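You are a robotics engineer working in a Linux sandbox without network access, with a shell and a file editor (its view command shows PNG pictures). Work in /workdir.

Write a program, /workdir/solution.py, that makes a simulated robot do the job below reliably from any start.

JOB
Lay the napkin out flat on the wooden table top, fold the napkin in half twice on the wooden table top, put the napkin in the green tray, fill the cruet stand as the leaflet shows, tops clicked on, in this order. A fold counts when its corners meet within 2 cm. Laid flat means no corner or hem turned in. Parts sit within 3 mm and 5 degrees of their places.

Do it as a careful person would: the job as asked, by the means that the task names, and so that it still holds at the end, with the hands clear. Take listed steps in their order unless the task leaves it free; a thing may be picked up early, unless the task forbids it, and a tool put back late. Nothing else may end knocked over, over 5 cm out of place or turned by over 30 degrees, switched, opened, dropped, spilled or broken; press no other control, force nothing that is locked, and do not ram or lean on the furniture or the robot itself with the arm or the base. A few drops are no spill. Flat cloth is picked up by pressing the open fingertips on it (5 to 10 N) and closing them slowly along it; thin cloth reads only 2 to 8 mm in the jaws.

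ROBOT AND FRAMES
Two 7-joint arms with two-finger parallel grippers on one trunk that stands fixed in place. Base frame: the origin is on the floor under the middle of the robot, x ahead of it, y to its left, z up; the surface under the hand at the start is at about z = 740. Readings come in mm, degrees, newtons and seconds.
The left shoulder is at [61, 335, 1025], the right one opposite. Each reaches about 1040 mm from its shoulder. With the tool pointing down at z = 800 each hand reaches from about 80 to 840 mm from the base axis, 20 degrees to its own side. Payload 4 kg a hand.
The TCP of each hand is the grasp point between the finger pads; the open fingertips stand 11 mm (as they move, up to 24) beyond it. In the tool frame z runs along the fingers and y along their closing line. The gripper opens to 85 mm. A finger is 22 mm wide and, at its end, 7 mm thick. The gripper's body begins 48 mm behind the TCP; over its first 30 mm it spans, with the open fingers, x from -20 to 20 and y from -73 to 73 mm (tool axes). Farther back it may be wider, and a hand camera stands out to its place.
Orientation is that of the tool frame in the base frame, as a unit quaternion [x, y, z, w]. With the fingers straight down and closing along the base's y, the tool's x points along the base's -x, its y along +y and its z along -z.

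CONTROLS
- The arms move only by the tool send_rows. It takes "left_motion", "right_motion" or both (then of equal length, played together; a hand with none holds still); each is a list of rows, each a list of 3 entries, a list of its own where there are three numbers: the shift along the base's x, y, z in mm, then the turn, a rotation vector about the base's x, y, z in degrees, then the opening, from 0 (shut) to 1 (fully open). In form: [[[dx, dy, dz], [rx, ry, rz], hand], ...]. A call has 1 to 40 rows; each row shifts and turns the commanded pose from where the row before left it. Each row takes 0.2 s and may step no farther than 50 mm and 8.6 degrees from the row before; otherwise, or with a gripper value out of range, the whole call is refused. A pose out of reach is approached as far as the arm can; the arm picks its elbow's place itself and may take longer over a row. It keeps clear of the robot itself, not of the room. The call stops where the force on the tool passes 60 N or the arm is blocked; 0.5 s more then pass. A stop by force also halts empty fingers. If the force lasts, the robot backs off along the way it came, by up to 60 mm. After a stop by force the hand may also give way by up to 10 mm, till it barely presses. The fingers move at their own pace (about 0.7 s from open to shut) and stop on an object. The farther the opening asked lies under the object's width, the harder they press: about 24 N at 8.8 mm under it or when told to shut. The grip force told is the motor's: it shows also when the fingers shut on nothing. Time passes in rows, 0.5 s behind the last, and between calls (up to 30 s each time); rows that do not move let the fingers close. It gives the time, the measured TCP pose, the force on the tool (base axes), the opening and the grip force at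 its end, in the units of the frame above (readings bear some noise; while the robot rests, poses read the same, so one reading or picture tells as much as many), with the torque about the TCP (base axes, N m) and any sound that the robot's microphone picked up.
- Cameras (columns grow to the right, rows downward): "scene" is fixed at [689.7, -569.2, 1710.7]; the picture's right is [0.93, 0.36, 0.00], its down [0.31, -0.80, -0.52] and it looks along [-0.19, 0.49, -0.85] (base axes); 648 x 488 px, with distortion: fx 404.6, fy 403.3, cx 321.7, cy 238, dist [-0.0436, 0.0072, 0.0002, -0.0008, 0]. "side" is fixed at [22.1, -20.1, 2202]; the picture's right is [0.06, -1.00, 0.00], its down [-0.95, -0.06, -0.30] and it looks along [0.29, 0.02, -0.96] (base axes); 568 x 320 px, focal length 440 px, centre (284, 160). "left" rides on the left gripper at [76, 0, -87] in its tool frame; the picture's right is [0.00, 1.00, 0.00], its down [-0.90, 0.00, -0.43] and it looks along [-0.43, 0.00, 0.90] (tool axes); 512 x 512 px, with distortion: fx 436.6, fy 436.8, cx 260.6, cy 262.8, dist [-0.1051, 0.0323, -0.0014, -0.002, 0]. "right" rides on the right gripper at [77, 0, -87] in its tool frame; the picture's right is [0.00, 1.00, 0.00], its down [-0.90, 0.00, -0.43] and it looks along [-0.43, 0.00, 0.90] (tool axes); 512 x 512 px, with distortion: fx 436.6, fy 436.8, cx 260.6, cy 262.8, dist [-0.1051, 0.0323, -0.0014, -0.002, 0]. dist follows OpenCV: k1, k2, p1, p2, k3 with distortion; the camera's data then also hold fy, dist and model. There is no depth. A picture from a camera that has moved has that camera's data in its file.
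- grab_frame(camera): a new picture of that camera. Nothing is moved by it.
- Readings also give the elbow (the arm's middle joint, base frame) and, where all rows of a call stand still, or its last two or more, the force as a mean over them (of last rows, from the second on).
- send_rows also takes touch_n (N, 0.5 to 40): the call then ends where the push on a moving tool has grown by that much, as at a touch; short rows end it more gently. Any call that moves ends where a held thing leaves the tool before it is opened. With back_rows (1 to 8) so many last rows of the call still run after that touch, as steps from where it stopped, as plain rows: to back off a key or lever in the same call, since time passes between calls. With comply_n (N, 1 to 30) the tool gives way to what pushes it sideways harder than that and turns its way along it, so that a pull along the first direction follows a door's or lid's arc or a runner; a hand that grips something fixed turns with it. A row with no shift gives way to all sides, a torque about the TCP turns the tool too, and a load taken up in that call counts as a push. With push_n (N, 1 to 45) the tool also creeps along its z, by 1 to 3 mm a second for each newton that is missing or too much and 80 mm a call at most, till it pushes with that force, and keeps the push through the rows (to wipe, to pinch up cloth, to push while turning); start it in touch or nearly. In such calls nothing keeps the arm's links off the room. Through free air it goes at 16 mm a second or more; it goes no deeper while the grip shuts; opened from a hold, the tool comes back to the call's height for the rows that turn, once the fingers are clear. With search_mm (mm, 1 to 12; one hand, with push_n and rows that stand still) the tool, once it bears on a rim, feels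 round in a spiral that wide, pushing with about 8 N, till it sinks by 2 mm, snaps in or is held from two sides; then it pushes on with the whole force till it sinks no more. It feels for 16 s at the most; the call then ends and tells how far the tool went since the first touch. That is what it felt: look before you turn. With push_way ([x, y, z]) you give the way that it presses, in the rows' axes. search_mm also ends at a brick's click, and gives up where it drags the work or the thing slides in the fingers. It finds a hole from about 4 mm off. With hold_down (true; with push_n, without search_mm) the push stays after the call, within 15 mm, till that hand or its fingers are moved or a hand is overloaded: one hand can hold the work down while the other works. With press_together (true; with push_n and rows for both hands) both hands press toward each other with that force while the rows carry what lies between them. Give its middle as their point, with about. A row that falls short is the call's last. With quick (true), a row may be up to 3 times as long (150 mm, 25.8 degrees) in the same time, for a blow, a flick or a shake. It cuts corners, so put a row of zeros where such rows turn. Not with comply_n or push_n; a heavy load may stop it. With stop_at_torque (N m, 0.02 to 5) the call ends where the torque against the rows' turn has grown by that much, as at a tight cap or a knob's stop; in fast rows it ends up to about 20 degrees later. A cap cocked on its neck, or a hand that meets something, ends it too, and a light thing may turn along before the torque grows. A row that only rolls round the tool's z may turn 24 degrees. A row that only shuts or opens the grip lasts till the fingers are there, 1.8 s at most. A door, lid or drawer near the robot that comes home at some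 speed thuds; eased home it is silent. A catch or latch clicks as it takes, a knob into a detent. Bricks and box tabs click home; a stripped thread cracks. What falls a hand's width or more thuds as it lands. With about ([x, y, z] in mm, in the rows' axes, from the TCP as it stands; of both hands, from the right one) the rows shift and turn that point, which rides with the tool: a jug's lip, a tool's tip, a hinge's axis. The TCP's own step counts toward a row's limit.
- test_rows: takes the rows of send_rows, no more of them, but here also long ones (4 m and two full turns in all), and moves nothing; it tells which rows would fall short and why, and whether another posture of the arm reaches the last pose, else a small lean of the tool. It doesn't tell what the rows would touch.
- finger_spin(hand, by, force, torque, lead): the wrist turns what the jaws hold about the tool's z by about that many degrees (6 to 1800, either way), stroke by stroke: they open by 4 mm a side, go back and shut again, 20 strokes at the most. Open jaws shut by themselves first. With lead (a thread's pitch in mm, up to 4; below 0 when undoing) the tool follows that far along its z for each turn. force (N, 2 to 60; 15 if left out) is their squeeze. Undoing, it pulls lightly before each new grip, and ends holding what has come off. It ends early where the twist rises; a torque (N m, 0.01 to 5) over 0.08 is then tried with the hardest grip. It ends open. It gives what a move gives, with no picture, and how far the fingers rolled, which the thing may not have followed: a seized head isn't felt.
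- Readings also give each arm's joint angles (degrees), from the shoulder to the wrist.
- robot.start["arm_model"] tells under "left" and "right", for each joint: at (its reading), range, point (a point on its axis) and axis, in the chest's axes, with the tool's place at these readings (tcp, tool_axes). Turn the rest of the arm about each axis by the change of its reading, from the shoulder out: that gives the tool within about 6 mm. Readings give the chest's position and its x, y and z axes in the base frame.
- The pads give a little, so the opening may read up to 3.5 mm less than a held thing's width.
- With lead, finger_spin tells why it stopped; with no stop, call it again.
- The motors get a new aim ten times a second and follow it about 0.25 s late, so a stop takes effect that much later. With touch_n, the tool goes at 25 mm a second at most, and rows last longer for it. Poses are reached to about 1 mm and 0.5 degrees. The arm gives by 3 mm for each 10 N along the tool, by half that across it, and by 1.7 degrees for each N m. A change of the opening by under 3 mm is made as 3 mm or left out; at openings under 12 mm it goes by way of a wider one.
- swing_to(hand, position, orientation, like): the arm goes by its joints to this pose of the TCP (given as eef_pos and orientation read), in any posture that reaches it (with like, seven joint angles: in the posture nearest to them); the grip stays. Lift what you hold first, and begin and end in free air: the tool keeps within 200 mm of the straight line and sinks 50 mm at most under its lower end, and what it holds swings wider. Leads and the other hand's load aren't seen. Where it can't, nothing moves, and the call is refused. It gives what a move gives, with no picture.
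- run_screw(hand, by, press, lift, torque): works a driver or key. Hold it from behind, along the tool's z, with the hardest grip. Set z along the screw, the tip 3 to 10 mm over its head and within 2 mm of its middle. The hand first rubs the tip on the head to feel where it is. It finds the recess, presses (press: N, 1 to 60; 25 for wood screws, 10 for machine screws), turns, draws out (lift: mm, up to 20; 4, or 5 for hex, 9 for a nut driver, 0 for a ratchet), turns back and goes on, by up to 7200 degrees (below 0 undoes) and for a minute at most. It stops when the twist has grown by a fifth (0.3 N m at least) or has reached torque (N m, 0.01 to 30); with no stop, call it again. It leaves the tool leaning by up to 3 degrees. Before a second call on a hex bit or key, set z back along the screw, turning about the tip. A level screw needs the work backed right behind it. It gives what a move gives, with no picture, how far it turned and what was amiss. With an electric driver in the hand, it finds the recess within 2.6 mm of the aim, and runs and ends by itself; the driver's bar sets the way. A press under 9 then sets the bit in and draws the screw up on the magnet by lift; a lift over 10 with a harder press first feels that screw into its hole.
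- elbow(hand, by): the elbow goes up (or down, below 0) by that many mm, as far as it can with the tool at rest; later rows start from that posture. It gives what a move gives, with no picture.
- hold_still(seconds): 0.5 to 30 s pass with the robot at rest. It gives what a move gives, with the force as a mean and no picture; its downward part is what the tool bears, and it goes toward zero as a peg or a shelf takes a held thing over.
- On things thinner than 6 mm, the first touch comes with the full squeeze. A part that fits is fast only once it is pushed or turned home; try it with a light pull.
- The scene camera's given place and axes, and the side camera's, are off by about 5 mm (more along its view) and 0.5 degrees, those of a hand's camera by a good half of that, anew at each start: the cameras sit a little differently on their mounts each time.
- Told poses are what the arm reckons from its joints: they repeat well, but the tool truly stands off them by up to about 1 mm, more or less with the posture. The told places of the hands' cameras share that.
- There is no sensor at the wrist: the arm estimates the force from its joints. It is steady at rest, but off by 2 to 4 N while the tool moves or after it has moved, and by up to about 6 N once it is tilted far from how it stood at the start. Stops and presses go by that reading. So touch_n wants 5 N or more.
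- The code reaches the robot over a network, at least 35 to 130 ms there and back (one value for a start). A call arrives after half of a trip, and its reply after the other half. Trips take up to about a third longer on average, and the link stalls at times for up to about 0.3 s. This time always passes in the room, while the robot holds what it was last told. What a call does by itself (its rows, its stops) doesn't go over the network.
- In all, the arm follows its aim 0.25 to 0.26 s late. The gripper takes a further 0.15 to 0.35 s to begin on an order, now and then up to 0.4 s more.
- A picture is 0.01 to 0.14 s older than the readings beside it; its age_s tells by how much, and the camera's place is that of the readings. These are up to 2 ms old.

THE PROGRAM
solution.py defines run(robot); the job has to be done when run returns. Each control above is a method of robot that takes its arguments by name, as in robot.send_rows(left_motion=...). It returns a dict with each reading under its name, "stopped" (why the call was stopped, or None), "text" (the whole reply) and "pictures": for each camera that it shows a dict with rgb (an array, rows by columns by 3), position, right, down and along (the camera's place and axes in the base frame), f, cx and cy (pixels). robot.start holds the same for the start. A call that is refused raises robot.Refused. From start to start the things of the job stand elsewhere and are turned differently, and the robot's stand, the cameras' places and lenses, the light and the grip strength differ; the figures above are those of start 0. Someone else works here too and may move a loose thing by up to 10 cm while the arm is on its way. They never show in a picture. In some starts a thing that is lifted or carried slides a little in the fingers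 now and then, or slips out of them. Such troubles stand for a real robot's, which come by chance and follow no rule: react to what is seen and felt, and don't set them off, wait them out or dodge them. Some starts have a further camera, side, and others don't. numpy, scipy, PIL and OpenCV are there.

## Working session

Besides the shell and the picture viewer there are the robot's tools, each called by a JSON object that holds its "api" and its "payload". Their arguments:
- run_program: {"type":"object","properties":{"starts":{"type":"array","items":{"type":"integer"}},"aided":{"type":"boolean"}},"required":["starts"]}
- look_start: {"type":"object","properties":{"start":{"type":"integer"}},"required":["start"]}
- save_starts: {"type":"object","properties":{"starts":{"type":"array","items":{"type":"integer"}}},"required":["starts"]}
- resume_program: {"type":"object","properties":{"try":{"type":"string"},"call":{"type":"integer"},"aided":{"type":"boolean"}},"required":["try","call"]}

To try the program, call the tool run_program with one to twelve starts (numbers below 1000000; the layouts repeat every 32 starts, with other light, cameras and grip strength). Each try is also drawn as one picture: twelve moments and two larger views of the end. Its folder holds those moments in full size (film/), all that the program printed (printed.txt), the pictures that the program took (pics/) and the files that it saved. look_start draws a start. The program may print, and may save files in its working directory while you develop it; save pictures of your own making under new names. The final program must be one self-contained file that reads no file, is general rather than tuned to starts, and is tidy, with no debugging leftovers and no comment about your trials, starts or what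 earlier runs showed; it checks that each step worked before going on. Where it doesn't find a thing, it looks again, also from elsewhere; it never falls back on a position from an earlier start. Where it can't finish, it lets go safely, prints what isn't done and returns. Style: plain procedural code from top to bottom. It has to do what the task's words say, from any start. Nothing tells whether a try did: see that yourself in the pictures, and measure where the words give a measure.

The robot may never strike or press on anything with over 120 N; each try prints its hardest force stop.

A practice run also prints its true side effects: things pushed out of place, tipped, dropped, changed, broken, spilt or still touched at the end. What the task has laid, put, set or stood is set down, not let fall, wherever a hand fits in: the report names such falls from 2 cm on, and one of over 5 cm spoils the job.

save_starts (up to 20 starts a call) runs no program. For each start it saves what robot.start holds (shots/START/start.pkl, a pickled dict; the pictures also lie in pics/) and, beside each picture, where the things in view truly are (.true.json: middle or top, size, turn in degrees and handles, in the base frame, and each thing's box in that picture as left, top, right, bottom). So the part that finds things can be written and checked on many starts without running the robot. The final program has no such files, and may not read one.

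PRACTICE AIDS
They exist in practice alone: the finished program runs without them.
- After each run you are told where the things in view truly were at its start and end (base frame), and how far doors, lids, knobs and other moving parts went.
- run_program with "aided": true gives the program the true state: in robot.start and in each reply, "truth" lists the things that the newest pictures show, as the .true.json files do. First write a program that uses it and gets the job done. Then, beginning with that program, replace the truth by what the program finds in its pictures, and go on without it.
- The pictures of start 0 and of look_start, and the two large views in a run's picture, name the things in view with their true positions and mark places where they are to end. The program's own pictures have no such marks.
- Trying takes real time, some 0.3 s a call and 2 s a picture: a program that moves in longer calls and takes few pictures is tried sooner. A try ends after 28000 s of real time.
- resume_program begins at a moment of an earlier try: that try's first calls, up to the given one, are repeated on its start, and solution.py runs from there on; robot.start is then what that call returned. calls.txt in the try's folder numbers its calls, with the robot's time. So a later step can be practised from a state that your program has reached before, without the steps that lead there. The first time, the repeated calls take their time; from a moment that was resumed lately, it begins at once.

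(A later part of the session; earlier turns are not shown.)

```bash
cd /workdir && cat dev/p0_core.py dev/p1_look.py dev/p2_room.py
```

```text
import cv2
import numpy as np
from scipy import ndimage, optimize
from scipy.spatial.transform import Rotation

# All lengths are in mm and all angles in degrees, in the base frame.
HANDS = ("left", "right")
SHOULDER = {"left": np.array([61.0, 335.0, 1025.0]), "right": np.array([61.0, -335.0, 1025.0])}
UP = np.array([0.0, 0.0, 1.0])
FULL_OPENING = 85.0
CAMERA_IN_TOOL = np.array([76.5, 0.0, -87.0])
CAMERA_PITCH = 25.4
UPPER_ARM, FOREARM, TOOL_LENGTH = 420.8, 314.3, 310.0
ARM_REACH = (258.0, 716.0)

# What the program knows: the robot, its last reply, the grips asked for and all that was seen.
state = {}


class Unfinished(Exception):
    """A step of the job could not be done."""


class Lost(Exception):
    """The hand missed a thing, or no longer has it."""


# ---------------------------------------------------------------- geometry

def unit(vector):
    vector = np.asarray(vector, float)
    return vector / max(np.linalg.norm(vector), 1e-9)


def heading(vector):
    return np.degrees(np.arctan2(vector[1], vector[0]))


def direction(angle):
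    return np.array([np.cos(np.radians(angle)), np.sin(np.radians(angle))])


def wrap(angle, period=360.0):
    return (angle + period / 2) % period - period / 2


def at_height(xy, z):
    return np.array([xy[0], xy[1], z], float)


def distance(a, b):
    return float(np.linalg.norm(np.asarray(a)[:2] - np.asarray(b)[:2]))


def turn(rotation_vector):
    return Rotation.from_rotvec(rotation_vector, degrees=True).as_matrix()


def turn_between(first, second):
    return Rotation.from_matrix(second @ first.T).as_rotvec(degrees=True)


def tool_axes(yaw, lean=(0.0, 0.0)):
    """Fingers down with the camera on the side `yaw`, then tipped so that they point along `lean`."""
    return turn([lean[1], -lean[0], 0.0]) @ turn([0.0, 0.0, yaw]) @ np.diag([1.0, -1.0, -1.0])


def yaw_and_lean(axes):
    lean = unit(axes[:2, 2]) * np.degrees(np.arccos(np.clip(-axes[2, 2], -1, 1)))
    return heading(turn([-lean[1], lean[0], 0.0]) @ axes[:, 0]), lean


def bearing(hand, point):
    """The yaw at which the wrist is in the middle of its range."""
    return heading(np.asarray(point)[:2] - SHOULDER[hand][:2])


def arm_shape(hand, point, axes):
    """The wrist's distance from the shoulder, and how far the upper arm leans out with the elbow at its highest."""
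    wrist = point - TOOL_LENGTH * axes[:, 2] - SHOULDER[hand]
    reach = np.linalg.norm(wrist)
    spread = np.arccos(min((UPPER_ARM ** 2 + reach ** 2 - FOREARM ** 2) / (2 * UPPER_ARM * reach), 1.0))
    return reach, np.degrees(np.arccos(wrist[2] / reach) - spread)


def wrist_in_range(hand, point, axes, slack=0.0):
    """The upper arm has to stay leaning out: upright, it lets the shoulder wind round to its end stop."""
    reach, leaning = arm_shape(hand, point, axes)
    return ARM_REACH[0] - slack < reach < ARM_REACH[1] + slack and leaning > 10 - slack / 2


def comfortable(hand, point, axes):
    """Whether a pose lies well within the arm's range."""
    return wrist_in_range(hand, point, axes) and abs(wrap(yaw_and_lean(axes)[0] - bearing(hand, point))) <= 135


def eased(hand, point, axes):
    """The pose with the fingers leaning as much farther out or in as the arm's reach asks."""
    outward = direction(bearing(hand, point))
    for angle in sorted(range(-45, 60, 3), key=abs):
        leaning = turn([outward[1] * angle, -outward[0] * angle, 0.0]) @ axes
        if wrist_in_range(hand, point, leaning):
            return point, leaning
    return point, axes


# ---------------------------------------------------------------- motion

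def reading(hand, name):
    return np.array(state["reply"][f"{hand}_{name}"], float)


def position(hand):
    return reading(hand, "eef_pos")


def orientation(hand):
    return Rotation.from_quat(reading(hand, "orientation")).as_matrix()


def opening(hand):
    return float(reading(hand, "opening"))


def wound_yaw(hand):
    """The hand's yaw, with the full turn that its last joint stands in."""
    model = state["robot"].start["arm_model"][hand]
    sense = -np.sign(np.dot(model["axis"][6], model["tool_axes"][2]))
    rough = sense * reading(hand, "joint angles")[6] + bearing(hand, position(hand))
    return rough + wrap(yaw_and_lean(orientation(hand))[0] - rough)


def posture(hand, point, axes):
    """A pose as six numbers that can be blended without passing the wrist's end stop."""
    yaw, lean = yaw_and_lean(axes)
    return np.r_[point, bearing(hand, point) + wrap(yaw - bearing(hand, point)), lean]


def route(stops, speed=45.0, origin=None):
    """Poses along straight lines through stops {hand: (point, axes)}, from an origin or from where the hands are."""
    here = {hand: posture(hand, *origin[hand]) if origin else
            np.r_[position(hand), wound_yaw(hand), yaw_and_lean(orientation(hand))[1]] for hand in stops[0]}
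    paths = {hand: [] for hand in here}
    turn_rate = min(8.0, speed / 3 + 1)
    for stop in stops:
        steps = {hand: posture(hand, *pose) - here[hand] for hand, pose in stop.items()}
        count = int(max(max(np.linalg.norm(step[:3]) / speed, np.linalg.norm(step[3:]) / turn_rate)
                        for step in steps.values())) + 1
        for hand, step in steps.items():
            values = here[hand] + np.outer(np.arange(1, count + 1) / count, step)
            paths[hand] += [(value[:3], tool_axes(value[3], value[4:])) for value in values]
            here[hand] = values[-1]
    return paths


def path_to(goals, speed=45.0):
    return route([goals], speed)


def rows_along(paths):
    motions = {}
    for hand, path in paths.items():
        poses = [(position(hand), orientation(hand))] + list(path)
        motions[f"{hand}_motion"] = [
            [(b[0] - a[0]).tolist(), turn_between(a[1], b[1]).tolist(), state["grip"][hand] / FULL_OPENING]
            for a, b in zip(poses, poses[1:])]
    return motions


def send(motions, **options):
    """Plays rows of any number; returns why they were stopped, or None."""
    for first in range(0, len(next(iter(motions.values()))), 40):
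        part = {name: rows[first:first + 40] for name, rows in motions.items()}
        state["reply"] = state["robot"].send_rows(**part, **options)
        state["clicks"] += any(line.startswith("heard") and "snap" in line for line in state["reply"]["text"].splitlines())
        if state["reply"]["stopped"]:
            break
    return state["reply"]["stopped"]


def follow(paths, **options):
    return send(rows_along(paths), **options)


def move(hand, point, axes=None, speed=45.0, **options):
    axes = orientation(hand) if axes is None else axes
    return follow(path_to({hand: (np.asarray(point, float), axes)}, speed), **options)


def shift(hands, step, speed=45.0, **options):
    return follow(path_to({hand: (position(hand) + step, orientation(hand)) for hand in hands}, speed), **options)


def stands_at(hand, point, axes):
    return np.linalg.norm(position(hand) - point) < 4 and np.linalg.norm(turn_between(orientation(hand), axes)) < 3


def raise_elbow(hand, droop=45.0):
    """Brings the elbow back up where it has sunk to one side."""
    highest = SHOULDER[hand][2] + UPPER_ARM * np.cos(np.radians(arm_shape(hand, position(hand), orientation(hand))[1]))
    if highest - reading(hand, "elbow")[2] > droop:
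        state["reply"] = state["robot"].elbow(hand=hand, by=float(highest - reading(hand, "elbow")[2]))


def in_reach(paths):
    sparse = {hand: path[::-(len(path) // 40 + 1)][::-1] for hand, path in paths.items()}
    motions = rows_along(sparse)
    return "fall short" not in state["robot"].test_rows(**motions)["text"]


def set_grip(hands, widths, **options):
    """Takes the fingers through the given openings while the hands stand still."""
    still = [0.0, 0.0, 0.0]
    rows = [[still, still, float(width) / FULL_OPENING] for width in widths]
    state["grip"].update({hand: float(widths[-1]) for hand in hands})
    return send({f"{hand}_motion": rows for hand in hands}, **options)


def fingertip_reach(width):
    """How far the fingertips stand beyond the TCP at an opening."""
    return float(np.interp(width, [0, 20, 35, 50, 65, 75, 85], [24.4, 24.2, 23.3, 21.5, 18.5, 15.4, 11.0]))


# ---------------------------------------------------------------- cameras

def project(picture, points):
    """Pixel places of points."""
    offset = np.asarray(points, float) - picture["position"]
    depth = np.maximum(offset @ picture["along"], 1.0)
    x = np.clip(offset @ picture["right"] / depth, -1.2, 1.2)
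    y = np.clip(offset @ picture["down"] / depth, -1.2, 1.2)
    k1, k2, p1, p2, k3 = picture.get("dist", np.zeros(5))
    r = x * x + y * y
    scale = 1 + r * (k1 + r * (k2 + r * k3))
    return np.stack([picture["cx"] + picture["f"] * (x * scale + 2 * p1 * x * y + p2 * (r + 2 * x * x)),
                     picture["cy"] + picture.get("fy", picture["f"]) * (y * scale + p1 * (r + 2 * y * y) + 2 * p2 * x * y)], -1)


def sight_lines(picture, pixels):
    """Unit vectors from the camera through pixels."""
    matrix = np.array([[picture["f"], 0, picture["cx"]], [0, picture.get("fy", picture["f"]), picture["cy"]], [0, 0, 1]])
    flat = cv2.undistortPoints(np.asarray(pixels, float).reshape(-1, 1, 2), matrix,
                               np.asarray(picture.get("dist", np.zeros(5)), float)).reshape(-1, 2)
    lines = np.outer(flat[:, 0], picture["right"]) + np.outer(flat[:, 1], picture["down"]) + picture["along"]
    return lines / np.linalg.norm(lines, axis=1, keepdims=True)


def on_level(picture, pixels, z):
    """Where the sight lines through pixels meet the level z."""
    lines = sight_lines(picture, pixels)
    return picture["position"] + lines * ((z - picture["position"][2]) / lines[:, 2:])


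def looking_down(camera_point, yaw=0.0, lean=(0.0, 0.0)):
    """The hand's pose that puts its camera at a point, looking down but for `lean`."""
    axes = turn([lean[1], -lean[0], 0.0]) @ tool_axes(yaw, direction(yaw) * CAMERA_PITCH)
    return camera_point - axes @ CAMERA_IN_TOOL, axes


# ---------------------------------------------------------------- pictures

# Tints are the logs of red over green and of green over blue; colours are ranges of tint, less the wood's.
WOOD_TINT = np.array([0.38, 0.47])
COLOURS = {"oil cruet": ((-9, -0.5), (0.0, 9)), "vinegar cruet": ((-0.15, 9), (-9, -0.6)),
           "cheese shaker": ((-0.25, 0.3), (0.6, 9)), "chili shaker": ((0.55, 9), (-0.5, 0.3)),
           "grey": ((-0.55, -0.12), (-0.6, -0.15)), "tray": ((-9, -0.38), (-0.55, -0.05)),
           "stand": ((-0.17, 0.15), (-0.45, -0.13)), "red": ((0.22, 9), (-0.7, -0.05)), "cloth": ((-0.42, 9), (-0.8, -0.13))}


def blurred(layer, sigma):
    return cv2.GaussianBlur(layer, (0, 0), sigma)


def disc(size):
    return cv2.getStructuringElement(cv2.MORPH_ELLIPSE, (int(size) | 1, int(size) | 1))


def edge_field(logs):
    """Edges as vectors at twice their angle, of a length that levels off at one."""
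    across, down = (cv2.Sobel(logs, cv2.CV_32F, *order, scale=1 / 8) for order in ((1, 0), (0, 1)))
    field = np.dstack([(down ** 2 - across ** 2).mean(2), (-2 * across * down).mean(2)])
    length = np.linalg.norm(field, axis=2, keepdims=True) + 1e-9
    return field / np.sqrt(length) / (np.sqrt(length) + 0.05)


def finger_mask(picture, point, axes, width):
    mask = np.zeros(picture["rgb"].shape[:2], np.uint8)
    for side in (1, -1):
        corners = [(x, side * (width / 2 + y), fingertip_reach(width) - back)
                   for half, ys, back in ((13, (-2, 10), -2), (14, (-2, 22), 36), (20, (-8, 40), 60))
                   for x in (half, -half) for y in ys]
        outline = cv2.convexHull(project(picture, point + np.array(corners) @ axes.T).astype(np.int32))
        cv2.fillConvexPoly(mask, outline, 1)
    return mask > 0


def prepared(picture, hand, point, axes, width):
    """Adds to a picture its colours as told from the table's wood, its edges and its dark spots."""
    picture = {key: np.array(value, float) if isinstance(value, list) else value for key, value in picture.items()}
    logs = np.log(blurred(picture["rgb"].astype(np.float32), 0.8) + 6)
    tint = logs[..., :2] - logs[..., 1:]
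    picture.update(light=logs.mean(2), edges=edge_field(logs))
    if hand not in state["cameras"]:
        wood = np.linalg.norm(tint - WOOD_TINT, axis=2) < 0.3
        state["cameras"][hand] = {"wood": np.median(tint[wood], axis=0), "shift": mount_shift(picture, point, axes, width)}
    picture["position"] = picture["position"] + axes @ state["cameras"][hand]["shift"]
    picture["tint"] = tint - state["cameras"][hand]["wood"]
    picture["clear"] = (~finger_mask(picture, point, axes, width)).astype(np.float32)
    return picture


def look(hand):
    picture = state["robot"].grab_frame(camera=hand)["pictures"][hand]
    return prepared(picture, hand, position(hand), orientation(hand), opening(hand))


def sample(layer, pixels):
    """A layer's values at pixel places; zero outside the picture."""
    flat = pixels.reshape(-1, 2).astype(np.float32)
    rows = np.resize(flat, (len(flat) // 1024 + 1, 1024, 2))
    values = cv2.remap(layer, rows, None, cv2.INTER_LINEAR)
    return values.reshape(-1, *layer.shape[2:])[:len(flat)].reshape(*pixels.shape[:-1], *layer.shape[2:])


def edge_match(picture, points, tangents, sigma):
    """How well the picture has edges that run along the tangents at the points."""
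    pixels = project(picture, points)
    run = project(picture, points + tangents) - pixels
    angle = 2 * np.arctan2(run[..., 1], run[..., 0])
    field = sample(softened(picture, "edges", sigma), pixels)
    return field[..., 0] * np.cos(angle) + field[..., 1] * np.sin(angle)


def step_up(values, level, width):
    return np.clip((values - level) / width + 0.5, 0, 1)


def cue(picture, name):
    """How much each pixel shows a colour, a small hole or something black, from 0 to 1."""
    light = picture["light"]
    per_mm = picture["f"] / (picture["position"][2] - TABLE)
    if name == "checks":
        return cv2.morphologyEx(cue(picture, "red"), cv2.MORPH_CLOSE, np.ones((int(26 * per_mm) | 1,) * 2))
    if name == "redness":
        return step_up(picture["tint"][..., 0], 0.1, 0.8)
    if name == "hole":
        xx, yy, xy = (cv2.Sobel(blurred(light, per_mm), cv2.CV_32F, *order, scale=0.25) for order in ((2, 0), (0, 2), (1, 1)))
        return step_up(((xx + yy) / 2 - np.hypot((xx - yy) / 2, xy)) * (per_mm ** 2 + 1), 0.08, 0.12)
    if name == "black":
        around = cv2.morphologyEx(light, cv2.MORPH_CLOSE, np.ones((int(45 * per_mm) | 1,) * 2))
        return step_up(around - light, 0.6, 1.0) * step_up(-np.abs(picture["tint"][..., 0] + 0.3), -0.2, 0.15)
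    bounds = [step_up(picture["tint"][..., index], low, 0.14) * step_up(-picture["tint"][..., index], -high, 0.14)
              for index, (low, high) in enumerate(COLOURS[name])]
    return bounds[0] * bounds[1]


def softened(picture, name, sigma):
    if (name, sigma) not in picture:
        layer = picture[name] if name in picture else cue(picture, name)
        picture[name, sigma] = blurred(layer, sigma)
    return picture[name, sigma]


def best_fit(score, guesses, spread):
    """The values, from the guesses on, that score best, and their score. The pictures sharpen as it goes."""
    random, values, spread = np.random.default_rng(0), np.array(guesses, float), np.array(spread, float)
    for sigma in (2.0, 2.0, 2.0, 1.0, 1.0, 1.0, 1.0, 1.0, 1.0):
        marks = score(values, sigma)
        best = values[np.argsort(-marks)[:12]]
        values = np.vstack([best, np.repeat(best, 14, axis=0) + random.normal(size=(14 * len(best), len(spread))) * spread])
        spread = spread * 0.66
    return best[0], float(marks.max())


def mount_shift(picture, point, axes, width):
    """How far the camera sits from its told place, in the tool frame, judged by where it sees the fingertips."""
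    tip, half = fingertip_reach(width), width / 2
    marks = [((x, half, tip), (0, -0.7, 0.7)) for x in np.linspace(-9, 6, 8)]
    marks += [((-11, half, tip - back), (-0.7, -0.7, 0)) for back in np.linspace(4, 24, 8)]
    marks += [((8, half + y, tip), (0.7, 0, 0.7)) for y in np.linspace(2, 5, 8)]
    points, outward = np.concatenate([marks, np.array(marks) * [1, -1, 1]]).transpose(1, 0, 2)

    def score(shifts, sigma):
        inside, outside = (sample(softened(picture, "light", sigma),
                                  project(picture, point + (points + side * sigma * outward - shifts[:, None]) @ axes.T))
                           for side in (-0.4, 0.4))
        return np.tanh(np.exp(outside - inside) / 3 - 1 / 3).mean(1)

    return best_fit(score, np.mgrid[-8:9:2, -8:9:2, -8:9:4].reshape(3, -1).T, [1.5, 1.5, 2.0])[0]


# ---------------------------------------------------------------- keeping clear

TABLE = 740.0
TABLE_SIZE, TABLE_MIDDLE = np.array([800.0, 1280.0]), np.array([160.0, 140.0])
BOARD = np.array([340.0, 230.0, 8.0])
STAND = np.array([132.0, 132.0, 26.0])
TRAY = np.array([220.0, 220.0, 22.0])
LEAFLET_WIDTH, LEAFLET_HEIGHT, LEAFLET_DEPTH, LEAFLET_LEAN = 420.0, 265.0, 193.0, 34.0
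WELL_SPACING, WELL_RADIUS = 68.0, 23.25
OUT_OF_REACH = "out of reach"

# Each kind of part as cylinders (radius, from, to) along its axis, and where the fingertips take it.
SHAPES = {"cruet": [(22.5, 0, 72), (16.0, 72, 84), (9.3, 84, 108)], "shaker": [(22.5, 0, 72)],
          "pourer": [(13.0, 0, 16), (4.5, 16, 26), (2.4, 26, 40)], "top": [(22.5, 0, 16)]}
MIDDLE = {"cruet": 44.0, "shaker": 36.0, "pourer": 7.0, "top": 16.0}
KINDS = {"oil cruet": "cruet", "vinegar cruet": "cruet", "cheese shaker": "shaker", "chili shaker": "shaker",
         "first pourer": "pourer", "second pourer": "pourer", "first top": "top", "second top": "top"}


def radius_of(name):
    return SHAPES[KINDS[name]][0][0]


def height_of(name):
    return SHAPES[KINDS[name]][-1][2]


def middle_of(name):
    return state[name]["foot"] + state[name]["axis"] * MIDDLE[KINDS[name]]


def local(thing, points):
    """Points in the level frame of a thing with a foot and a yaw."""
    return (np.asarray(points, float) - thing["foot"]) @ turn([0.0, 0.0, thing["yaw"]])


def box_distance(offsets, half_sizes):
    excess = np.abs(offsets) - half_sizes
    return np.linalg.norm(np.maximum(excess, 0), axis=-1) + np.minimum(excess.max(-1), 0)


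def board_distance(xy):
    """How far points lie outside the serving board; below zero on it."""
    points = np.concatenate([xy, np.zeros_like(xy[..., :1])], -1)
    return box_distance(local(state["board"], points)[..., :2], BOARD[:2] / 2)


def floor_at(xy):
    return TABLE + BOARD[2] * (board_distance(np.asarray(xy, float)[..., :2]) < 0)


def room_at(points, ignore=()):
    """The distance from each point to the nearest thing on the table, or to the walls at its far and right edges."""
    leaflet = local(state["leaflet"], points)
    face = leaflet @ [-np.cos(np.radians(LEAFLET_LEAN)), 0.0, np.sin(np.radians(LEAFLET_LEAN))]
    block = box_distance(leaflet - [LEAFLET_DEPTH / 2, 0, 0], [LEAFLET_DEPTH / 2, LEAFLET_WIDTH / 2, LEAFLET_HEIGHT])
    from_middle = (points[..., :2] - state["board"]["foot"][:2] - TABLE_MIDDLE) * [1, -1]
    room = np.minimum(np.maximum(face, block), (TABLE_SIZE / 2 - from_middle).min(-1))
    for name, size in (("tray", TRAY), ("stand", STAND)):
        if name in state and name not in ignore:
            room = np.minimum(room, box_distance(local(state[name], points), size * [0.5, 0.5, 1.0]))
    for name, kind in KINDS.items():
        if name in state and name not in ignore:
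            offsets = points - state[name]["foot"]
            along = offsets @ state[name]["axis"]
            across = np.linalg.norm(offsets - along[..., None] * state[name]["axis"], axis=-1)
            for radius, low, high in SHAPES[kind]:
                inside = np.stack([across, along - (low + high) / 2], -1)
                room = np.minimum(room, box_distance(inside, [radius, (high - low) / 2]))
    return room


def hand_balls(width):
    """Balls (x, y, z, radius) in the tool frame that cover the hand at an opening."""
    tip, half = fingertip_reach(width), width / 2
    finger = [(6, 3.5, 5, 5), (6, 3.5, 17, 5), (6, 5, 29, 6), (7, 12, 45, 11), (7, 18, 62, 13)]
    balls = [(a * x, b * (half + y), tip - back, radius) for x, y, back, radius in finger for a in (1, -1) for b in (1, -1)]
    balls += [(0, y, -68, 21) for y in (-40, 0, 40)]
    balls += [(0, 0, z, 45) for z in (-115, -150, -190, -230, -270, -310)]
    return np.array(balls + [(80, 0, -100, 32), (45, 0, -195, 45)], float)


def hand_room(poses, width, ignore=(), load=None):
    """The least room that the hand, and balls that it carries, have at any of the poses."""
    balls = hand_balls(width) if load is None else np.vstack([hand_balls(width), load])
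    points = np.array([point + balls[:, :3] @ axes.T for point, axes in poses])
    over_table = np.where(balls[:, 3] > 25, points[..., 2] - TABLE - BOARD[2], np.inf)
    return float((np.minimum(room_at(points, ignore), over_table) - balls[:, 3]).min())


def floor_room(point, axes, width):
    """How far the hand stays above the table and the board."""
    balls = hand_balls(width)
    centres = point + balls[:, :3] @ axes.T
    floor = TABLE + BOARD[2] * (board_distance(centres[:, :2]) < balls[:, 3] + 1)
    return float((centres[:, 2] - balls[:, 3] - floor).min())


def way_to(hand, point, axes, ignore=(), load=None):
    """Stops that lead up, across and down to a pose, no higher than it takes to clear everything."""
    start, start_axes = position(hand), orientation(hand)
    farther, nearer = (start, point) if start[0] > point[0] else (point, start)
    ways = []
    for level in np.arange(min(start[2], point[2]), 1150.0, 15.0):
        first = eased(hand, at_height(start, max(level, start[2])), start_axes)
        last = eased(hand, at_height(point, max(level, point[2])), axes)
        corner = eased(hand, np.array([nearer[0], farther[1], max(first[0][2], last[0][2])]), axes if farther is point else start_axes)
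        for stops in ([last], [corner, last]):
            crossing = route([{hand: pose} for pose in stops], 25.0, {hand: first})[hand]
            room = hand_room([first] + crossing, state["grip"][hand], ignore, load)
            if not all(wrist_in_range(hand, *pose, slack=10) for pose in crossing):
                room = min(room, 10) - 5
            ways.append((room, ([first] if level > start[2] else []) + stops + ([(point, axes)] if level > point[2] else [])))
            if room > 14:
                return ways[-1][1]
    return max(ways, key=lambda way: way[0])[1]


def travel(hand, point, axes, speed=45.0, ignore=(), load=None):
    """Takes a hand to a pose over the things in its way. Returns why it is not there, or None."""
    raise_elbow(hand)
    paths = route([{hand: pose} for pose in way_to(hand, point, axes, ignore, load)], speed)
    if not in_reach(paths):
        return OUT_OF_REACH
    return follow(paths) or (None if stands_at(hand, point, axes) else OUT_OF_REACH)


def withdraw(hand, height, speed=20.0):
    """Lifts an empty hand."""
    goal = eased(hand, position(hand) + UP * height, orientation(hand))
    if move(hand, *goal, speed=speed):
        move(hand, *goal, speed=speed)


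def outside_work_area(xy):
    """How far points lie to the right of the strip between the board and the tray, where the napkin is folded."""
    return BOARD[1] / 2 - local(state["board"], np.c_[xy, np.zeros(len(xy))])[:, 1]


def free_spots(near, radius, ignore=(), clear_of_work=None):
    """Level places with room for a thing and for the hand that takes it again, the nearest to a point first."""
    board = state["board"]["foot"]
    grid = np.stack(np.meshgrid(board[0] + np.arange(-200, 300, 8.0), board[1] + np.arange(-460, 460, 8.0)), -1).reshape(-1, 2)
    table = box_distance(grid - board[:2] - TABLE_MIDDLE, TABLE_SIZE / 2) < -radius - 25
    reach = np.linalg.norm(grid - SHOULDER["right"][:2], axis=1)
    level = (board_distance(grid) > radius + 4) | (board_distance(grid) < -min(radius, 50) - 4)
    grid = grid[level & table & (reach > 280 + radius) & (reach < 630 - radius)]
    if clear_of_work is not None:
        grid = grid[outside_work_area(grid) > clear_of_work]
    points = np.c_[grid, floor_at(grid)]
    crowding = np.maximum(max(radius + 25, 68) - room_at(points + 10 * UP, ignore), 0)
    return points[np.argsort(np.linalg.norm(grid - near[:2], axis=1) + crowding ** 2 / 3)]
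```

```bash
cd /workdir && cat dev/p6_cloth.py dev/p7_napkin.py
```

```text
# ---------------------------------------------------------------- seeing the napkin

# The napkin's side, its stripes and the narrower stripe along each hem.
NAPKIN, STRIPE, HEM_STRIPE = 312.0, 14.65, 9.5


def napkin_shape(pictures, middle, z=TABLE + 1):
    """The napkin as seen from straight above: its outline, anticlockwise, and its cells of one mm. None if not in view."""
    red, places = plan_view(pictures, "red", middle, 360, z, 1)
    free = on_table(places)
    red = (free & (red > 0.5)).astype(np.uint8)
    checks = cv2.morphologyEx(red, cv2.MORPH_CLOSE, disc(31))
    rim = cv2.dilate(red, disc(31)) & (plan_view(pictures, "cloth", middle, 360, z, 1)[0] > 0.5) & (board_distance(places[..., :2]) > 1)
    count, labels, sizes, _ = cv2.connectedComponentsWithStats(cv2.morphologyEx(checks | rim, cv2.MORPH_OPEN, disc(5)))
    if count < 2 or sizes[1:, cv2.CC_STAT_AREA].max() < 5000:
        return None
    mask = ndimage.binary_fill_holes(labels == 1 + np.argmax(sizes[1:, cv2.CC_STAT_AREA]))
    border = max(cv2.findContours(mask.astype(np.uint8), cv2.RETR_EXTERNAL, cv2.CHAIN_APPROX_NONE)[0], key=len)[:, 0]
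    line = ndimage.gaussian_filter1d(places[border[:, 1], border[:, 0], :2], 1.5, axis=0, mode="wrap")
    if cv2.contourArea(line.astype(np.float32), oriented=True) < 0:
        line = line[::-1]
    return {"outline": line, "cells": places[mask][:, :2], "depth": ndimage.distance_transform_edt(mask)[mask]}


def corner_match(picture, values, sigma):
    """How well corners (x, y, heading of the first hem) match, for each colouring of the stripes at their two hems."""
    steps = np.arange(2.0, 39.0, 3.0)
    patch = np.stack(np.meshgrid(steps, steps, indexing="ij"), -1).reshape(-1, 2)
    stripes = np.floor((patch - HEM_STRIPE) / STRIPE)
    patterns = np.array([np.array([0.0, 0.4, 1.0])[((stripes + 1 + reds) % 2).sum(1).astype(int)]
                         for reds in ((0, 0), (0, 1), (1, 0), (1, 1))])
    hems = [np.vstack([np.c_[steps, 0 * steps + side], np.c_[0 * steps + side, steps]]) for side in (2.0, -2.0)]
    frames = turn(np.outer(values[:, 2], -UP))[:, :2]
    redness, inside, outside = (
        sample(softened(picture, name, sigma / 2), project(picture, np.c_[values[:, :2], 0 * values[:, 0] + TABLE + 2][:, None] + points @ frames))
        for name, points in (("redness", patch), ("cloth", hems[0]), ("cloth", hems[1])))
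    redness, patterns = (layer - layer.mean(1, keepdims=True) for layer in (redness, patterns))
    likeness = redness @ patterns.T / np.outer(np.linalg.norm(redness, axis=1) + 0.1, np.linalg.norm(patterns, axis=1))
    return likeness * np.maximum((inside - outside).mean(1, keepdims=True), 0)


def true_corners(picture, shape):
    """The corners of the outline that have the stripes of the napkin's own corners, the surest first."""
    line = shape["outline"]
    ahead, behind = (np.roll(line, step, axis=0) - line for step in (-22, 22))
    angle = (heading(behind.T) - heading(ahead.T)) % 360
    corners = []
    for index in np.nonzero((angle == ndimage.minimum_filter1d(angle, 31, mode="wrap")) & (angle < 135))[0]:
        yaw = heading(ahead[index]) + angle[index] / 2 - 45
        guesses = grid_about(line[index], 6, 3, yaw + np.arange(-20, 21, 5))
        values, score = best_fit(lambda values, sigma: corner_match(picture, values, sigma).max(1), guesses, [1.5, 1.5, 3])
        second_is_red, first_is_red = divmod(int(corner_match(picture, values[None], 1.0).argmax()), 2)
        corners.append({"point": values[:2], "hems": direction(values[2] + np.array([0, 90])).T,
                        "red": (first_is_red, second_is_red), "score": score})
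    return sorted(corners, key=lambda corner: -corner["score"])


def as_rectangle(shape):
    """Corners, anticlockwise from the near right, where straight lines through the four sides of the outline meet, and the outline's worst stray."""
    line = shape["outline"]
    corners = cv2.boxPoints(cv2.minAreaRect(line.astype(np.float32))).astype(float)
    corners = corners[np.argsort(heading((corners - corners.mean(0)).T))]
    for _ in range(3):
        sides = []
        for first, second in zip(corners, np.roll(corners, -1, axis=0)):
            along = unit(second - first)
            share, off = (line - first) @ along / distance(first, second), (line - first) @ [-along[1], along[0]]
            near = line[(share > 0.08) & (share < 0.92) & (np.abs(off) < 40)]
            vx, vy, x, y = cv2.fitLine(np.vstack([near, first, second]).astype(np.float32), cv2.DIST_HUBER, 2, 0.01, 0.01)[:, 0]
            sides.append([vy, -vx, vy * x - vx * y])
        corners = np.array([np.linalg.lstsq(pair[:, :2], pair[:, 2], rcond=None)[0]
                            for pair in np.stack([np.roll(sides, 1, axis=0), sides], 1)])
    stray = max(abs(cv2.pointPolygonTest(corners.astype(np.float32), point.tolist(), True)) for point in line[::3])
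    gaps = np.linalg.norm(line[:, None] - corners, axis=2).min(0)
    return corners, max(stray, gaps.max() - 3)


def hem_middle(picture, first, second):
    """The napkin's own middle on the side from one corner to the next: the nearest place where its stripes change."""
    along, middle = unit(second - first), (first + second) / 2
    offsets, depths = np.arange(-2 * STRIPE, 2 * STRIPE, 0.5), np.arange(3, 3 + 2 * STRIPE)
    places = at_height(middle, TABLE + 1) + offsets[:, None, None] * at_height(along, 0) + depths[:, None] * np.cross(UP, at_height(along, 0))
    profile = sample(softened(picture, "redness", 0.5), project(picture, places)).mean(1)
    reddest = np.angle((profile - profile.mean()) @ np.exp(1j * np.pi * offsets / STRIPE)) * STRIPE / np.pi
    return middle + along * wrap(reddest + STRIPE / 2, STRIPE)


# ---------------------------------------------------------------- handling the napkin

SIDE = {"left": 1, "right": -1}
FINGERS = 24.0
# Where the fingers pinch a corner: along the hem between the hands, and in from it.
CORNER_PINCH = [32.0, 14.0]
V = {"end1": 125, "inset1": 16, "width1": 38, "inset2": 22, "width2": 40, "end2": 125, "width": 44, "inner": 24, "roll": 8, "start": 125}


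def work_middle():
    """The middle of the free strip between the board, the tray, the leaflet and the table's near edge."""
    board, tray = state["board"]["foot"], state["tray"]
    tray_side = tray["foot"][1] - TRAY[0] / np.sqrt(2) * np.cos(np.radians(abs(wrap(tray["yaw"], 90)) - 45))
    y = (board[1] + BOARD[1] / 2 + tray_side) / 2
    x = max(470.0, board[0] + TABLE_MIDDLE[0] - TABLE_SIZE[0] / 2 + NAPKIN / 2 + 45)
    far_hem = np.array([(NAPKIN / 2 + 40, side * NAPKIN / 2, TABLE) for side in (1, -1)])
    while local(state["leaflet"], far_hem + [x, y, 0])[:, 0].max() > 0:
        x -= 4
    return np.array([x, y])


def see_napkin(place, z=TABLE + 1):
    """The whole napkin as the left camera sees it from above; it is searched for if it is not at the place."""
    if distance(position("right"), REST["right"]) > 5:
        rest("right")
    elsewhere = [work_middle() + offset for offset in ((0, 0), (0, 300), (0, -200))]
    for _ in range(7):
        picture = view_from("left", place - [15, 0], yaw=0.0)
        shape = napkin_shape([picture], place, z)
        if shape is None:
            place = elsewhere[0]
            elsewhere = elsewhere[1:] + [place]
            continue
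        shape["picture"] = picture
        middle = (shape["outline"].min(0) + shape["outline"].max(0)) / 2
        around = np.c_[shape["outline"], 0 * shape["outline"][:, 0] + z][:, None] + np.mgrid[-9:10:18, -9:10:18, :1].reshape(3, -1).T
        if distance(middle, place) < 25 or distance(middle, place) < 90 and sample(picture["clear"], project(picture, around)).min() > 0.5:
            return shape
        place = middle
    raise Unfinished("the napkin was not found")


def tip_pose(hand, tip, yaw, pitch=0.0, roll=0.0, fingers=FINGERS):
    """The pose with the fingertips' lowest edge at a point, leaning as much more as the arm's reach asks."""
    outward = direction(bearing(hand, tip))
    way = direction(yaw) if abs(direction(yaw) @ outward) > 0.6 and tip[2] < TABLE + 40 else outward
    for more in sorted(range(-48, 49, 2), key=abs) + [0]:
        axes = tool_axes(yaw, direction(yaw) * pitch + direction(yaw + 90) * roll + way * more)
        point = tip - axes[:, 2] * fingers + UP * 11 * abs(axes[2, 0])
        if wrist_in_range(hand, point, axes):
            break
    return point, axes


def pair_at(middle, z, angle, span, turns, fingers=FINGERS):
    """Poses of both hands, `span` apart on a line that runs toward the left one; turns are (yaw off the line, pitch, roll)."""
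    return {hand: tip_pose(hand, at_height(middle + direction(angle) * SIDE[hand] * span / 2, z),
                           angle + turns[hand][0], *turns[hand][1:], fingers=fingers) for hand in turns}


def gap_between(poses, width):
    balls = hand_balls(width)
    left, right = (poses[hand][0] + balls[:, :3] @ poses[hand][1].T for hand in HANDS)
    return float((np.linalg.norm(left[:, None] - right, axis=2) - balls[:, 3] - balls[:, 3:]).min())


def strain(hand, pose, width):
    """How awkward a pose is for an arm: its lean, its wrist's turn and how near it comes to things."""
    yaw, lean = yaw_and_lean(pose[1])
    swing = abs(wrap(yaw - bearing(hand, pose[0])))
    return (np.linalg.norm(lean) / 12 + max(swing - 130, 0) ** 2 / 150 + max(5 - hand_room([pose], width), 0)
            + 50 * (not wrist_in_range(hand, *pose)))


def plan_pair(stages, span, yaws, width, roll=0.0):
    """The least awkward turns for both hands through stages (middle, z, angle), the first of them on the cloth, and their cost."""
    options = {hand: [] for hand in HANDS}
    for hand in HANDS:
        for yaw in yaws[hand]:
            for pitch in range(-24, 25, 6):
                turns = (yaw, pitch, roll * np.sin(np.radians(yaw + 90)))
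                poses = [pair_at(*stage, span, {hand: turns})[hand] for stage in stages]
                askew = abs(poses[0][1][2, 1]) * 57 - abs(roll)
                cost = np.mean([strain(hand, pose, width * (pose is poses[0])) for pose in poses]) + abs(askew)
                options[hand].append((cost, turns, poses))
    plans = [(left[0] + right[0] + max(38 - min(gap_between(dict(zip(HANDS, poses)), width) for poses in zip(left[2], right[2])), 0) / 4,
              {"left": left[1], "right": right[1]}) for left in options["left"] for right in options["right"]]
    return min(plans, key=lambda plan: plan[0])


def come_over(poses, width, height):
    """Brings the hands to a height over poses, round each other and the things. False if the arms cannot get there."""
    over = {hand: (point + UP * height, axes) for hand, (point, axes) in poses.items()}
    ways = []
    for hand in poses:
        state["grip"][hand] = width
        raise_elbow(hand)
    for level, aside in ((0, 0), (910, 0), (910, 70), (910, 150), (980, 150), (980, 240)):
        stops = [{hand: eased(hand, at_height(point + [0, SIDE[hand] * aside, 0], max(point[2], level)), axes)
                  for hand, (point, axes) in ends.items()}
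                 for ends in ({hand: (position(hand), orientation(hand)) for hand in poses}, over)]
        paths = route(stops + [over], 42)
        room = min(hand_room(path, width) for path in paths.values())
        if len(poses) == 2:
            room = min(room, *(gap_between(dict(zip(paths, both)), width) - 30 for both in zip(*paths.values())))
        ways.append((-min(room, 12) // 3, len(ways), paths))
    for _, _, paths in sorted(ways):
        if in_reach({hand: paths[hand] + [poses[hand]] for hand in poses}):
            return not follow(paths)
    return False


def holding(hands=HANDS):
    return all(opening(hand) > 0.7 for hand in hands)


def clear_off(hands=HANDS):
    """Opens the fingers a little and lifts them off the cloth."""
    set_grip(hands, [12, 24] if max(state["grip"][hand] for hand in hands) < 12 else [state["grip"][hands[0]]])
    follow(path_to({hand: eased(hand, position(hand) + UP * 90, orientation(hand)) for hand in hands}, 25))


def slide_fingers(ways, widths, force):
    """Takes pressed fingers through openings while each hand moves its way by half of the change, so one finger stays put."""
    start = state["grip"][next(iter(ways))]
    steps = np.abs(np.diff([start, *widths])) / 2
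    state["grip"].update({hand: float(widths[-1]) for hand in ways})
    send({f"{hand}_motion": [[[*(way * step).tolist(), 0.0], [0.0, 0.0, 0.0], float(width) / FULL_OPENING]
                             for step, width in zip(steps, widths)] for hand, way in ways.items()}, push_n=force)


def pinch(poses, width, way=np.zeros(2)):
    """Presses the open fingertips on the cloth and closes them along it. True if each hand then holds it."""
    hands = list(poses)
    if not come_over(poses, width, 50):
        return False
    follow(path_to({hand: (point + UP * 6, axes) for hand, (point, axes) in poses.items()}, 8), touch_n=12)
    set_grip(hands, [width] * 7, push_n=8)
    slide_fingers({hand: way for hand in hands}, np.linspace(width, 0, 6)[1:], 7)
    shift(hands, UP * 12, 10)
    if not holding(hands):
        clear_off(hands)
    return state["grip"][hands[0]] == 0


def lay_down(start, end, floor, hang, angle, span, turns):
    """Lowers hanging cloth along a curve that keeps it drawn out behind the hands."""
    shares = np.linspace(0, 1, int(distance(start, end) / 13))
    follow(route([pair_at(start + (end - start) * share, floor + 6 + hang * (1 - share ** 1.6), angle, span, turns)
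                  for share in shares]))


def plain_spots(shape):
    """Places on the napkin where both fingertips land on cloth, with room for the hand."""
    cells = shape["cells"][shape["depth"] >= min(26, 0.7 * shape["depth"].max())][::7]
    room = room_at(np.c_[cells, np.zeros(len(cells)) + TABLE + 10], ["tray"])
    return cells[room >= min(50, room.max())]


def fetch_napkin(shape, aside=0.0):
    """Lifts the napkin with one hand off whatever it lies on and lays it lengthwise in the free strip."""
    middle, spots = work_middle() + [0, aside], plain_spots(shape)
    spot = spots[np.argmin(np.linalg.norm(spots - spots.mean(0) - state["random"].normal(size=2) * 25, axis=1))]
    in_tray = np.abs(local(state["tray"], at_height(spot, 0))[:2]).max() < TRAY[0] / 2
    tip = at_height(spot, floor_at(spot) + 5 * in_tray)
    hand, yaw = min(((hand, yaw) for hand in HANDS for yaw in range(-90, 91, 30)),
                    key=lambda way: strain(way[0], tip_pose(way[0], tip, way[1]), 50) + (way[0] == "right") + abs(way[1]) / 200)
    if hand == "right":
        rest("left")
    if pinch({hand: tip_pose(hand, tip, yaw)}, 50):
        turns = {hand: (0.0, 0.0, 0.0)}
        follow(route([{hand: tip_pose(hand, at_height(spot, 1060), yaw)}, pair_at(middle + [150, 0], 1060, 0, 0, turns)], 35))
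        lay_down(middle + [150, 0], middle - [130, 0], TABLE + 6, 260, 0, 0, turns)
        clear_off([hand])


def corner_hold(corner, hem):
    along, inward = corner["hems"][hem], corner["hems"][1 - hem]
    return {"point": corner["point"] + along * CORNER_PINCH[0] + inward * CORNER_PINCH[1], "along": along, "inward": inward}


def ways_to_hold(shape):
    """Pairs of places to lift the napkin by, with their worth: best are two of its corners that share a hem."""
    corners = [corner for corner in true_corners(shape["picture"], shape) if corner["score"] > 0.27][:5]
    spots = plain_spots(shape)
    spots = [{"point": spot} for spot in np.unique(spots[np.argmax(spots @ direction(np.arange(0, 360, 30)), axis=0)], axis=0)]
    ways = [(distance(first["point"], second["point"]) / 900, first, second) for index, first in enumerate(spots) for second in spots[:index]]
    for index, first in enumerate(corners):
        for spot in spots:
            hem = int(np.argmax(first["hems"] @ (spot["point"] - first["point"])))
            ways.append((first["score"] - 0.3 + first["hems"][hem] @ (spot["point"] - first["point"]) / 800, corner_hold(first, hem), spot))
        for second in corners[:index]:
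            between = second["point"] - first["point"]
            for mine, its in ((0, 1), (1, 0), (0, 0), (1, 1)):
                stripes_fit = first["red"][mine] == second["red"][its] and first["red"][1 - mine] != second["red"][1 - its]
                facing = (first["hems"][mine] - second["hems"][its]) @ unit(between) / 2
                straight = facing > 0.95 and np.linalg.norm(between) > 265
                if np.linalg.norm(between) < NAPKIN + 12 and (stripes_fit or straight):
                    worth = first["score"] + second["score"] + 0.3 * facing + 0.2 * (mine != its) - 0.4 * (not stripes_fit) - 0.3
                    ways.append((worth, corner_hold(first, mine), corner_hold(second, its)))
    return [way for way in ways if distance(way[1]["point"], way[2]["point"]) > 135]


def plan_spreading(left, right):
    """How the hands pinch at two places and which way they then draw the napkin out, and the cost of it."""
    between = left["point"] - right["point"]
    plan = {"middle": (left["point"] + right["point"]) / 2, "angle": heading(between), "span": np.linalg.norm(between), "off": {}}
    yaws, bulk = {}, 0.0
    for hand, hold in zip(HANDS, (left, right)):
        along = hold.get("along", -SIDE[hand] * unit(between))
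        swing = wrap(heading(along) + SIDE[hand] * 90 - bearing(hand, hold["point"]))
        plan["off"][hand] = np.clip(swing, -135, 135) - swing
        yaws[hand] = [bearing(hand, hold["point"]) + np.clip(swing, -135, 135) - plan["angle"]]
        bulk += hold.get("inward", np.zeros(2)) @ direction(heading(along) + SIDE[hand] * 90)
    plan["way"] = 1 if bulk < -0.5 else -1
    plan["z"] = max(floor_at(left["point"]), floor_at(right["point"]))
    cost, plan["turns"] = plan_pair([(plan["middle"], plan["z"], plan["angle"])], plan["span"], yaws, 38)
    crossed = max(abs(wrap(plan["angle"] - 90)) - 95, 0)
    return cost + sum(map(abs, plan["off"].values())) / 12 + crossed / 8 + (plan["way"] > 0), plan


def spread(shape, boldness):
    """Lifts the napkin by two places, draws it taut and lays it down again. False if the hands found no hold."""
    ways = [(worth + boldness * state["random"].normal(), first, second) for worth, first, second in ways_to_hold(shape)]
    plans = []
    for worth, first, second in sorted(ways, key=lambda way: -way[0])[:8]:
        for holds in ((first, second), (second, first)):
            if holds[0]["point"][1] > holds[1]["point"][1] - 90:
                cost, plan = plan_spreading(*holds)
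                plans += [(cost / 15 - worth, plan)] * int(cost < 14)
    if not plans:
        return False
    plan = min(plans, key=lambda entry: entry[0])[1]
    span, turns, way = plan["span"], plan["turns"], plan["way"]
    if not pinch(pair_at(plan["middle"], plan["z"], plan["angle"], span, turns), 38):
        return False
    middle, angle = work_middle(), 90 + wrap(plan["angle"] - 90)
    level = {hand: np.array([plan["off"][hand] - 90, 0.0, 0.0]) for hand in HANDS}
    stops = [pair_at(plan["middle"], TABLE + 110, angle, span - 12, turns)]
    for share in (0.25, 0.5, 0.75, 1.0):
        blend = {hand: level[hand] + (1 - share) * (turns[hand] + np.array([plan["angle"] - angle, 0, 0]) - level[hand]) for hand in HANDS}
        stops.append(pair_at(plan["middle"] + (middle - plan["middle"]) * share, TABLE + min(110 + 330 * share, 335),
                             angle + (90 - angle) * share, min(span - 12, span + (240 - span) * share), blend))
    follow(route(stops, 35))
    tips = [position(hand) + orientation(hand)[:, 2] * FINGERS for hand in HANDS]
    wide = np.arange(3.0, (276 - distance(*tips)) / 2, 3.0)
    if len(wide) and holding():
        follow({hand: [(position(hand) + [0, SIDE[hand] * step, 0], orientation(hand)) for step in wide] for hand in HANDS}, touch_n=6)
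    span = distance(*(position(hand) + orientation(hand)[:, 2] * FINGERS for hand in HANDS)) - 4
    end = middle + [way * (NAPKIN / 2 - CORNER_PINCH[1]), 0]
    start = np.array([max(end[0] - way * 335, 235), end[1]])
    follow(route([pair_at(start, TABLE + 325, 90, span, level)], 35))
    lay_down(start, end, TABLE, 292, 90, span, level)
    if span < 255:
        set_grip(HANDS, [0] * 4, push_n=4)
        slide_fingers({hand: np.array([0.0, SIDE[hand]]) for hand in HANDS}, [13, 26, 38, 38, 38], 4)
    clear_off()
    return True


def both_ways(stages, span, yaws, width, roll=0.0):
    """The better of the two ways to share out the ends of a line: its cost, stages and turns."""
    plans = []
    for flip in (0, 180):
        turned = [(middle, z, angle + flip) for middle, z, angle in stages]
        crossed = max(abs(wrap(turned[0][2] - 90)) - 95, 0)
        if crossed < 45:
            cost, turns = plan_pair(turned, span, dict.fromkeys(HANDS, yaws), width, roll * (1 - flip / 90))
            plans.append((cost + crossed / 8, turned, turns))
    return min(plans, key=lambda plan: plan[0])


def smooth(shape, corners):
    """Draws ridges out of the spread napkin with the open fingertips of both hands, wherever it lies too narrow."""
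    pulls = 0
    for first, second, third, fourth in (corners, np.roll(corners, -1, axis=0)):
        for share in (0.18, 0.82):
            ends = [shape["outline"][np.argmin(np.linalg.norm(shape["outline"] - a - (b - a) * share, axis=1))]
                    for a, b in ((fourth, third), (first, second))]
            width, middle = distance(*ends), np.mean(ends, axis=0)
            if width > NAPKIN - 7:
                continue
            _, ((_, _, angle),), turns = both_ways([(middle, TABLE, heading(ends[0] - ends[1]))], width - 64, (0, 180), FULL_OPENING)
            over, on = (pair_at(middle, TABLE + up, angle, width - 2 * inset, turns, fingertip_reach(FULL_OPENING))
                        for up, inset in ((20, 32), (4, 12)))
            if come_over(over, FULL_OPENING, 25):
                follow(route([over, on], 10))
                set_grip(HANDS, [FULL_OPENING] * 4, push_n=5)
                step = at_height(direction(angle), 0) * (NAPKIN + 4 - width) / 10
                follow({hand: [(position(hand) + SIDE[hand] * step * count, orientation(hand)) for count in range(1, 6)] for hand in HANDS}, push_n=4)
                shift(HANDS, UP * 45, 25)
                pulls += 1
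    return pulls


def on_free_wood(shape):
    line = np.c_[shape["outline"], np.zeros(len(shape["outline"])) + TABLE]
    return board_distance(line[:, :2]).min() > -1 and room_at(line).min() > -3


def measure(shape):
    """The corners of the napkin's outline, the lengths of its sides, and how far it strays from that figure."""
    corners, stray = as_rectangle(shape)
    return corners, np.linalg.norm(np.roll(corners, -1, axis=0) - corners, axis=1), stray


def lay_flat():
    """Works on the napkin until it lies flat and square on the wood."""
    smoothed = misses = passes = 0
    for _ in range(24):
        shape = see_napkin(work_middle())
        corners, sides, stray = measure(shape)
        if sides.min() > NAPKIN - 9 and sides.max() < NAPKIN + 12 and stray < 8 and on_free_wood(shape):
            return shape
        if sides.min() > NAPKIN - 45 and stray < 22 and smoothed < 2 and smooth(shape, corners):
            smoothed += 1
        elif misses < 3 and passes % 5 < 4 and spread(shape, 0.06 * (passes % 5) + 0.12 * misses):
            smoothed, misses, passes = 0, 0, passes + 1
        elif misses < 2 and passes % 5 < 4:
            misses += 1
        else:
            fetch_napkin(see_napkin(work_middle()))
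            smoothed, misses, passes = 0, 0, passes + 1
    raise Unfinished("the napkin could not be laid flat")


def fold(ends, inset, width, square, runs):
    """Pinches the crease between two points near its ends, lifts it and lays it down, so that the halves lie on each other."""
    middle, span = np.mean(ends, axis=0), distance(*ends) - 2 * inset
    angle = square + wrap(heading(ends[0] - ends[1]) - square, 180)
    plans = [both_ways([(middle, TABLE, angle), (start, TABLE + 165, square), (end, TABLE, square)], span, (0, 180), width) for start, end in runs]
    _, (first, (start, _, square), (end, _, _)), turns = min(plans, key=lambda plan: plan[0])
    if not pinch(pair_at(*first, span, turns), width):
        return False
    follow(route([pair_at(middle + unit(start - end) * 30, TABLE + 170, first[2], span, turns)], 20))
    span *= 1.02
    follow(route([pair_at(start, TABLE + 165, square, span, turns)], 25))
    lay_down(start, end, TABLE, 135, square, span, turns)
    held = holding()
    clear_off()
    return held


def folded_to(shape, length, width):
    """The napkin's corners if its outline has the size that even layers give, else None."""
    corners, sides, stray = measure(shape)
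    excess = np.sort(sides) - [width, width, length, length]
    return corners if stray < 13 and excess.min() > -14 and excess.max() < 13 else None


def fold_first(shape):
    """Folds the flat napkin about a line that runs away from the robot."""
    middle, corners = work_middle(), measure(shape)[0]
    runs = [(middle - [0, way * 140], middle + [0, way * V["end1"]]) for way in (1, -1)]
    fold([hem_middle(shape["picture"], *corners[pair]) for pair in ([1, 2], [3, 0])], V["inset1"], V["width1"], 0, runs)
    return folded_to(see_napkin(middle), NAPKIN, NAPKIN / 2)


def fold_second(corners):
    """Folds the long strip across, with the crease on the far side."""
    middle = np.array([work_middle()[0], corners.mean(0)[1]])
    fold([corners[2:4].mean(0), corners[:2].mean(0)], V["inset2"], V["width2"], 90, [(middle - [145, 0], middle + [V["end2"], 0])])
    return folded_to(see_napkin(middle + [45, 0]), NAPKIN / 2, NAPKIN / 2)


def put_in_tray(corners):
    """Takes the folded napkin by its far crease, one finger of each hand on it and one beyond, and lays it in the tray."""
    tray, width = state["tray"], V["width"]
    angle, square = heading(corners[2] - corners[1]), 90 + wrap(tray["yaw"], 90)
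    ahead, span = direction(angle - 90), distance(corners[1], corners[2]) - 44
    middle = corners[1:3].mean(0) + ahead * (width / 2 - V["inner"])
    start, end = (tray["foot"][:2] + direction(square - 90) * along for along in (-V["start"], 70))
    stages = [(middle, TABLE + 3, angle), (start, TABLE + 165, square), (end, TABLE + 5, square)]
    _, turns = plan_pair(stages, span, dict.fromkeys(HANDS, (0, 180)), width, V["roll"])
    if pinch(pair_at(*stages[0], span, turns), width, -ahead):
        turns = {hand: (*turns[hand][:2], 0.0) for hand in HANDS}
        lifted = middle - ahead * 60
        follow(route([pair_at(lifted + (start - lifted) * share, TABLE + 215, angle + (square - angle) * share, span, turns)
                      for share in (0.0, 0.33, 0.67, 1.0)], 22))
        lay_down(start, end, TABLE + 9, 150, square, span, turns)
        clear_off()
    shape = see_napkin(tray["foot"][:2], TABLE + 9)
    inside = np.abs(local(tray, np.c_[shape["outline"], 0 * shape["outline"][:, 0]])[:, :2]).max() < TRAY[0] / 2 - 8
    return inside, folded_to(shape, NAPKIN / 2, NAPKIN / 2)


def uncover_stand():
    """Takes the napkin off the stand, if it lies on it."""
    for _ in range(3):
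        shape = see_napkin(work_middle() - [0, 60])
        cells = np.c_[shape["cells"], np.zeros(len(shape["cells"]))]
        if "stand" in state and np.sum(np.abs(local(state["stand"], cells)[:, :2]).max(1) < STAND[0] / 2 - 6) < 700:
            return
        fetch_napkin(shape, 70)
        rest("left")
        survey(["stand"])


def do_napkin():
    for _ in range(4):
        corners = fold_first(lay_flat())
        corners = None if corners is None else fold_second(corners)
        for _ in range(3):
            if corners is not None:
                inside, corners = put_in_tray(corners)
                if inside and corners is not None:
                    return
                if inside:
                    fetch_napkin(see_napkin(state["tray"]["foot"][:2]))
    raise Unfinished("the napkin could not be folded and put in the tray")
```

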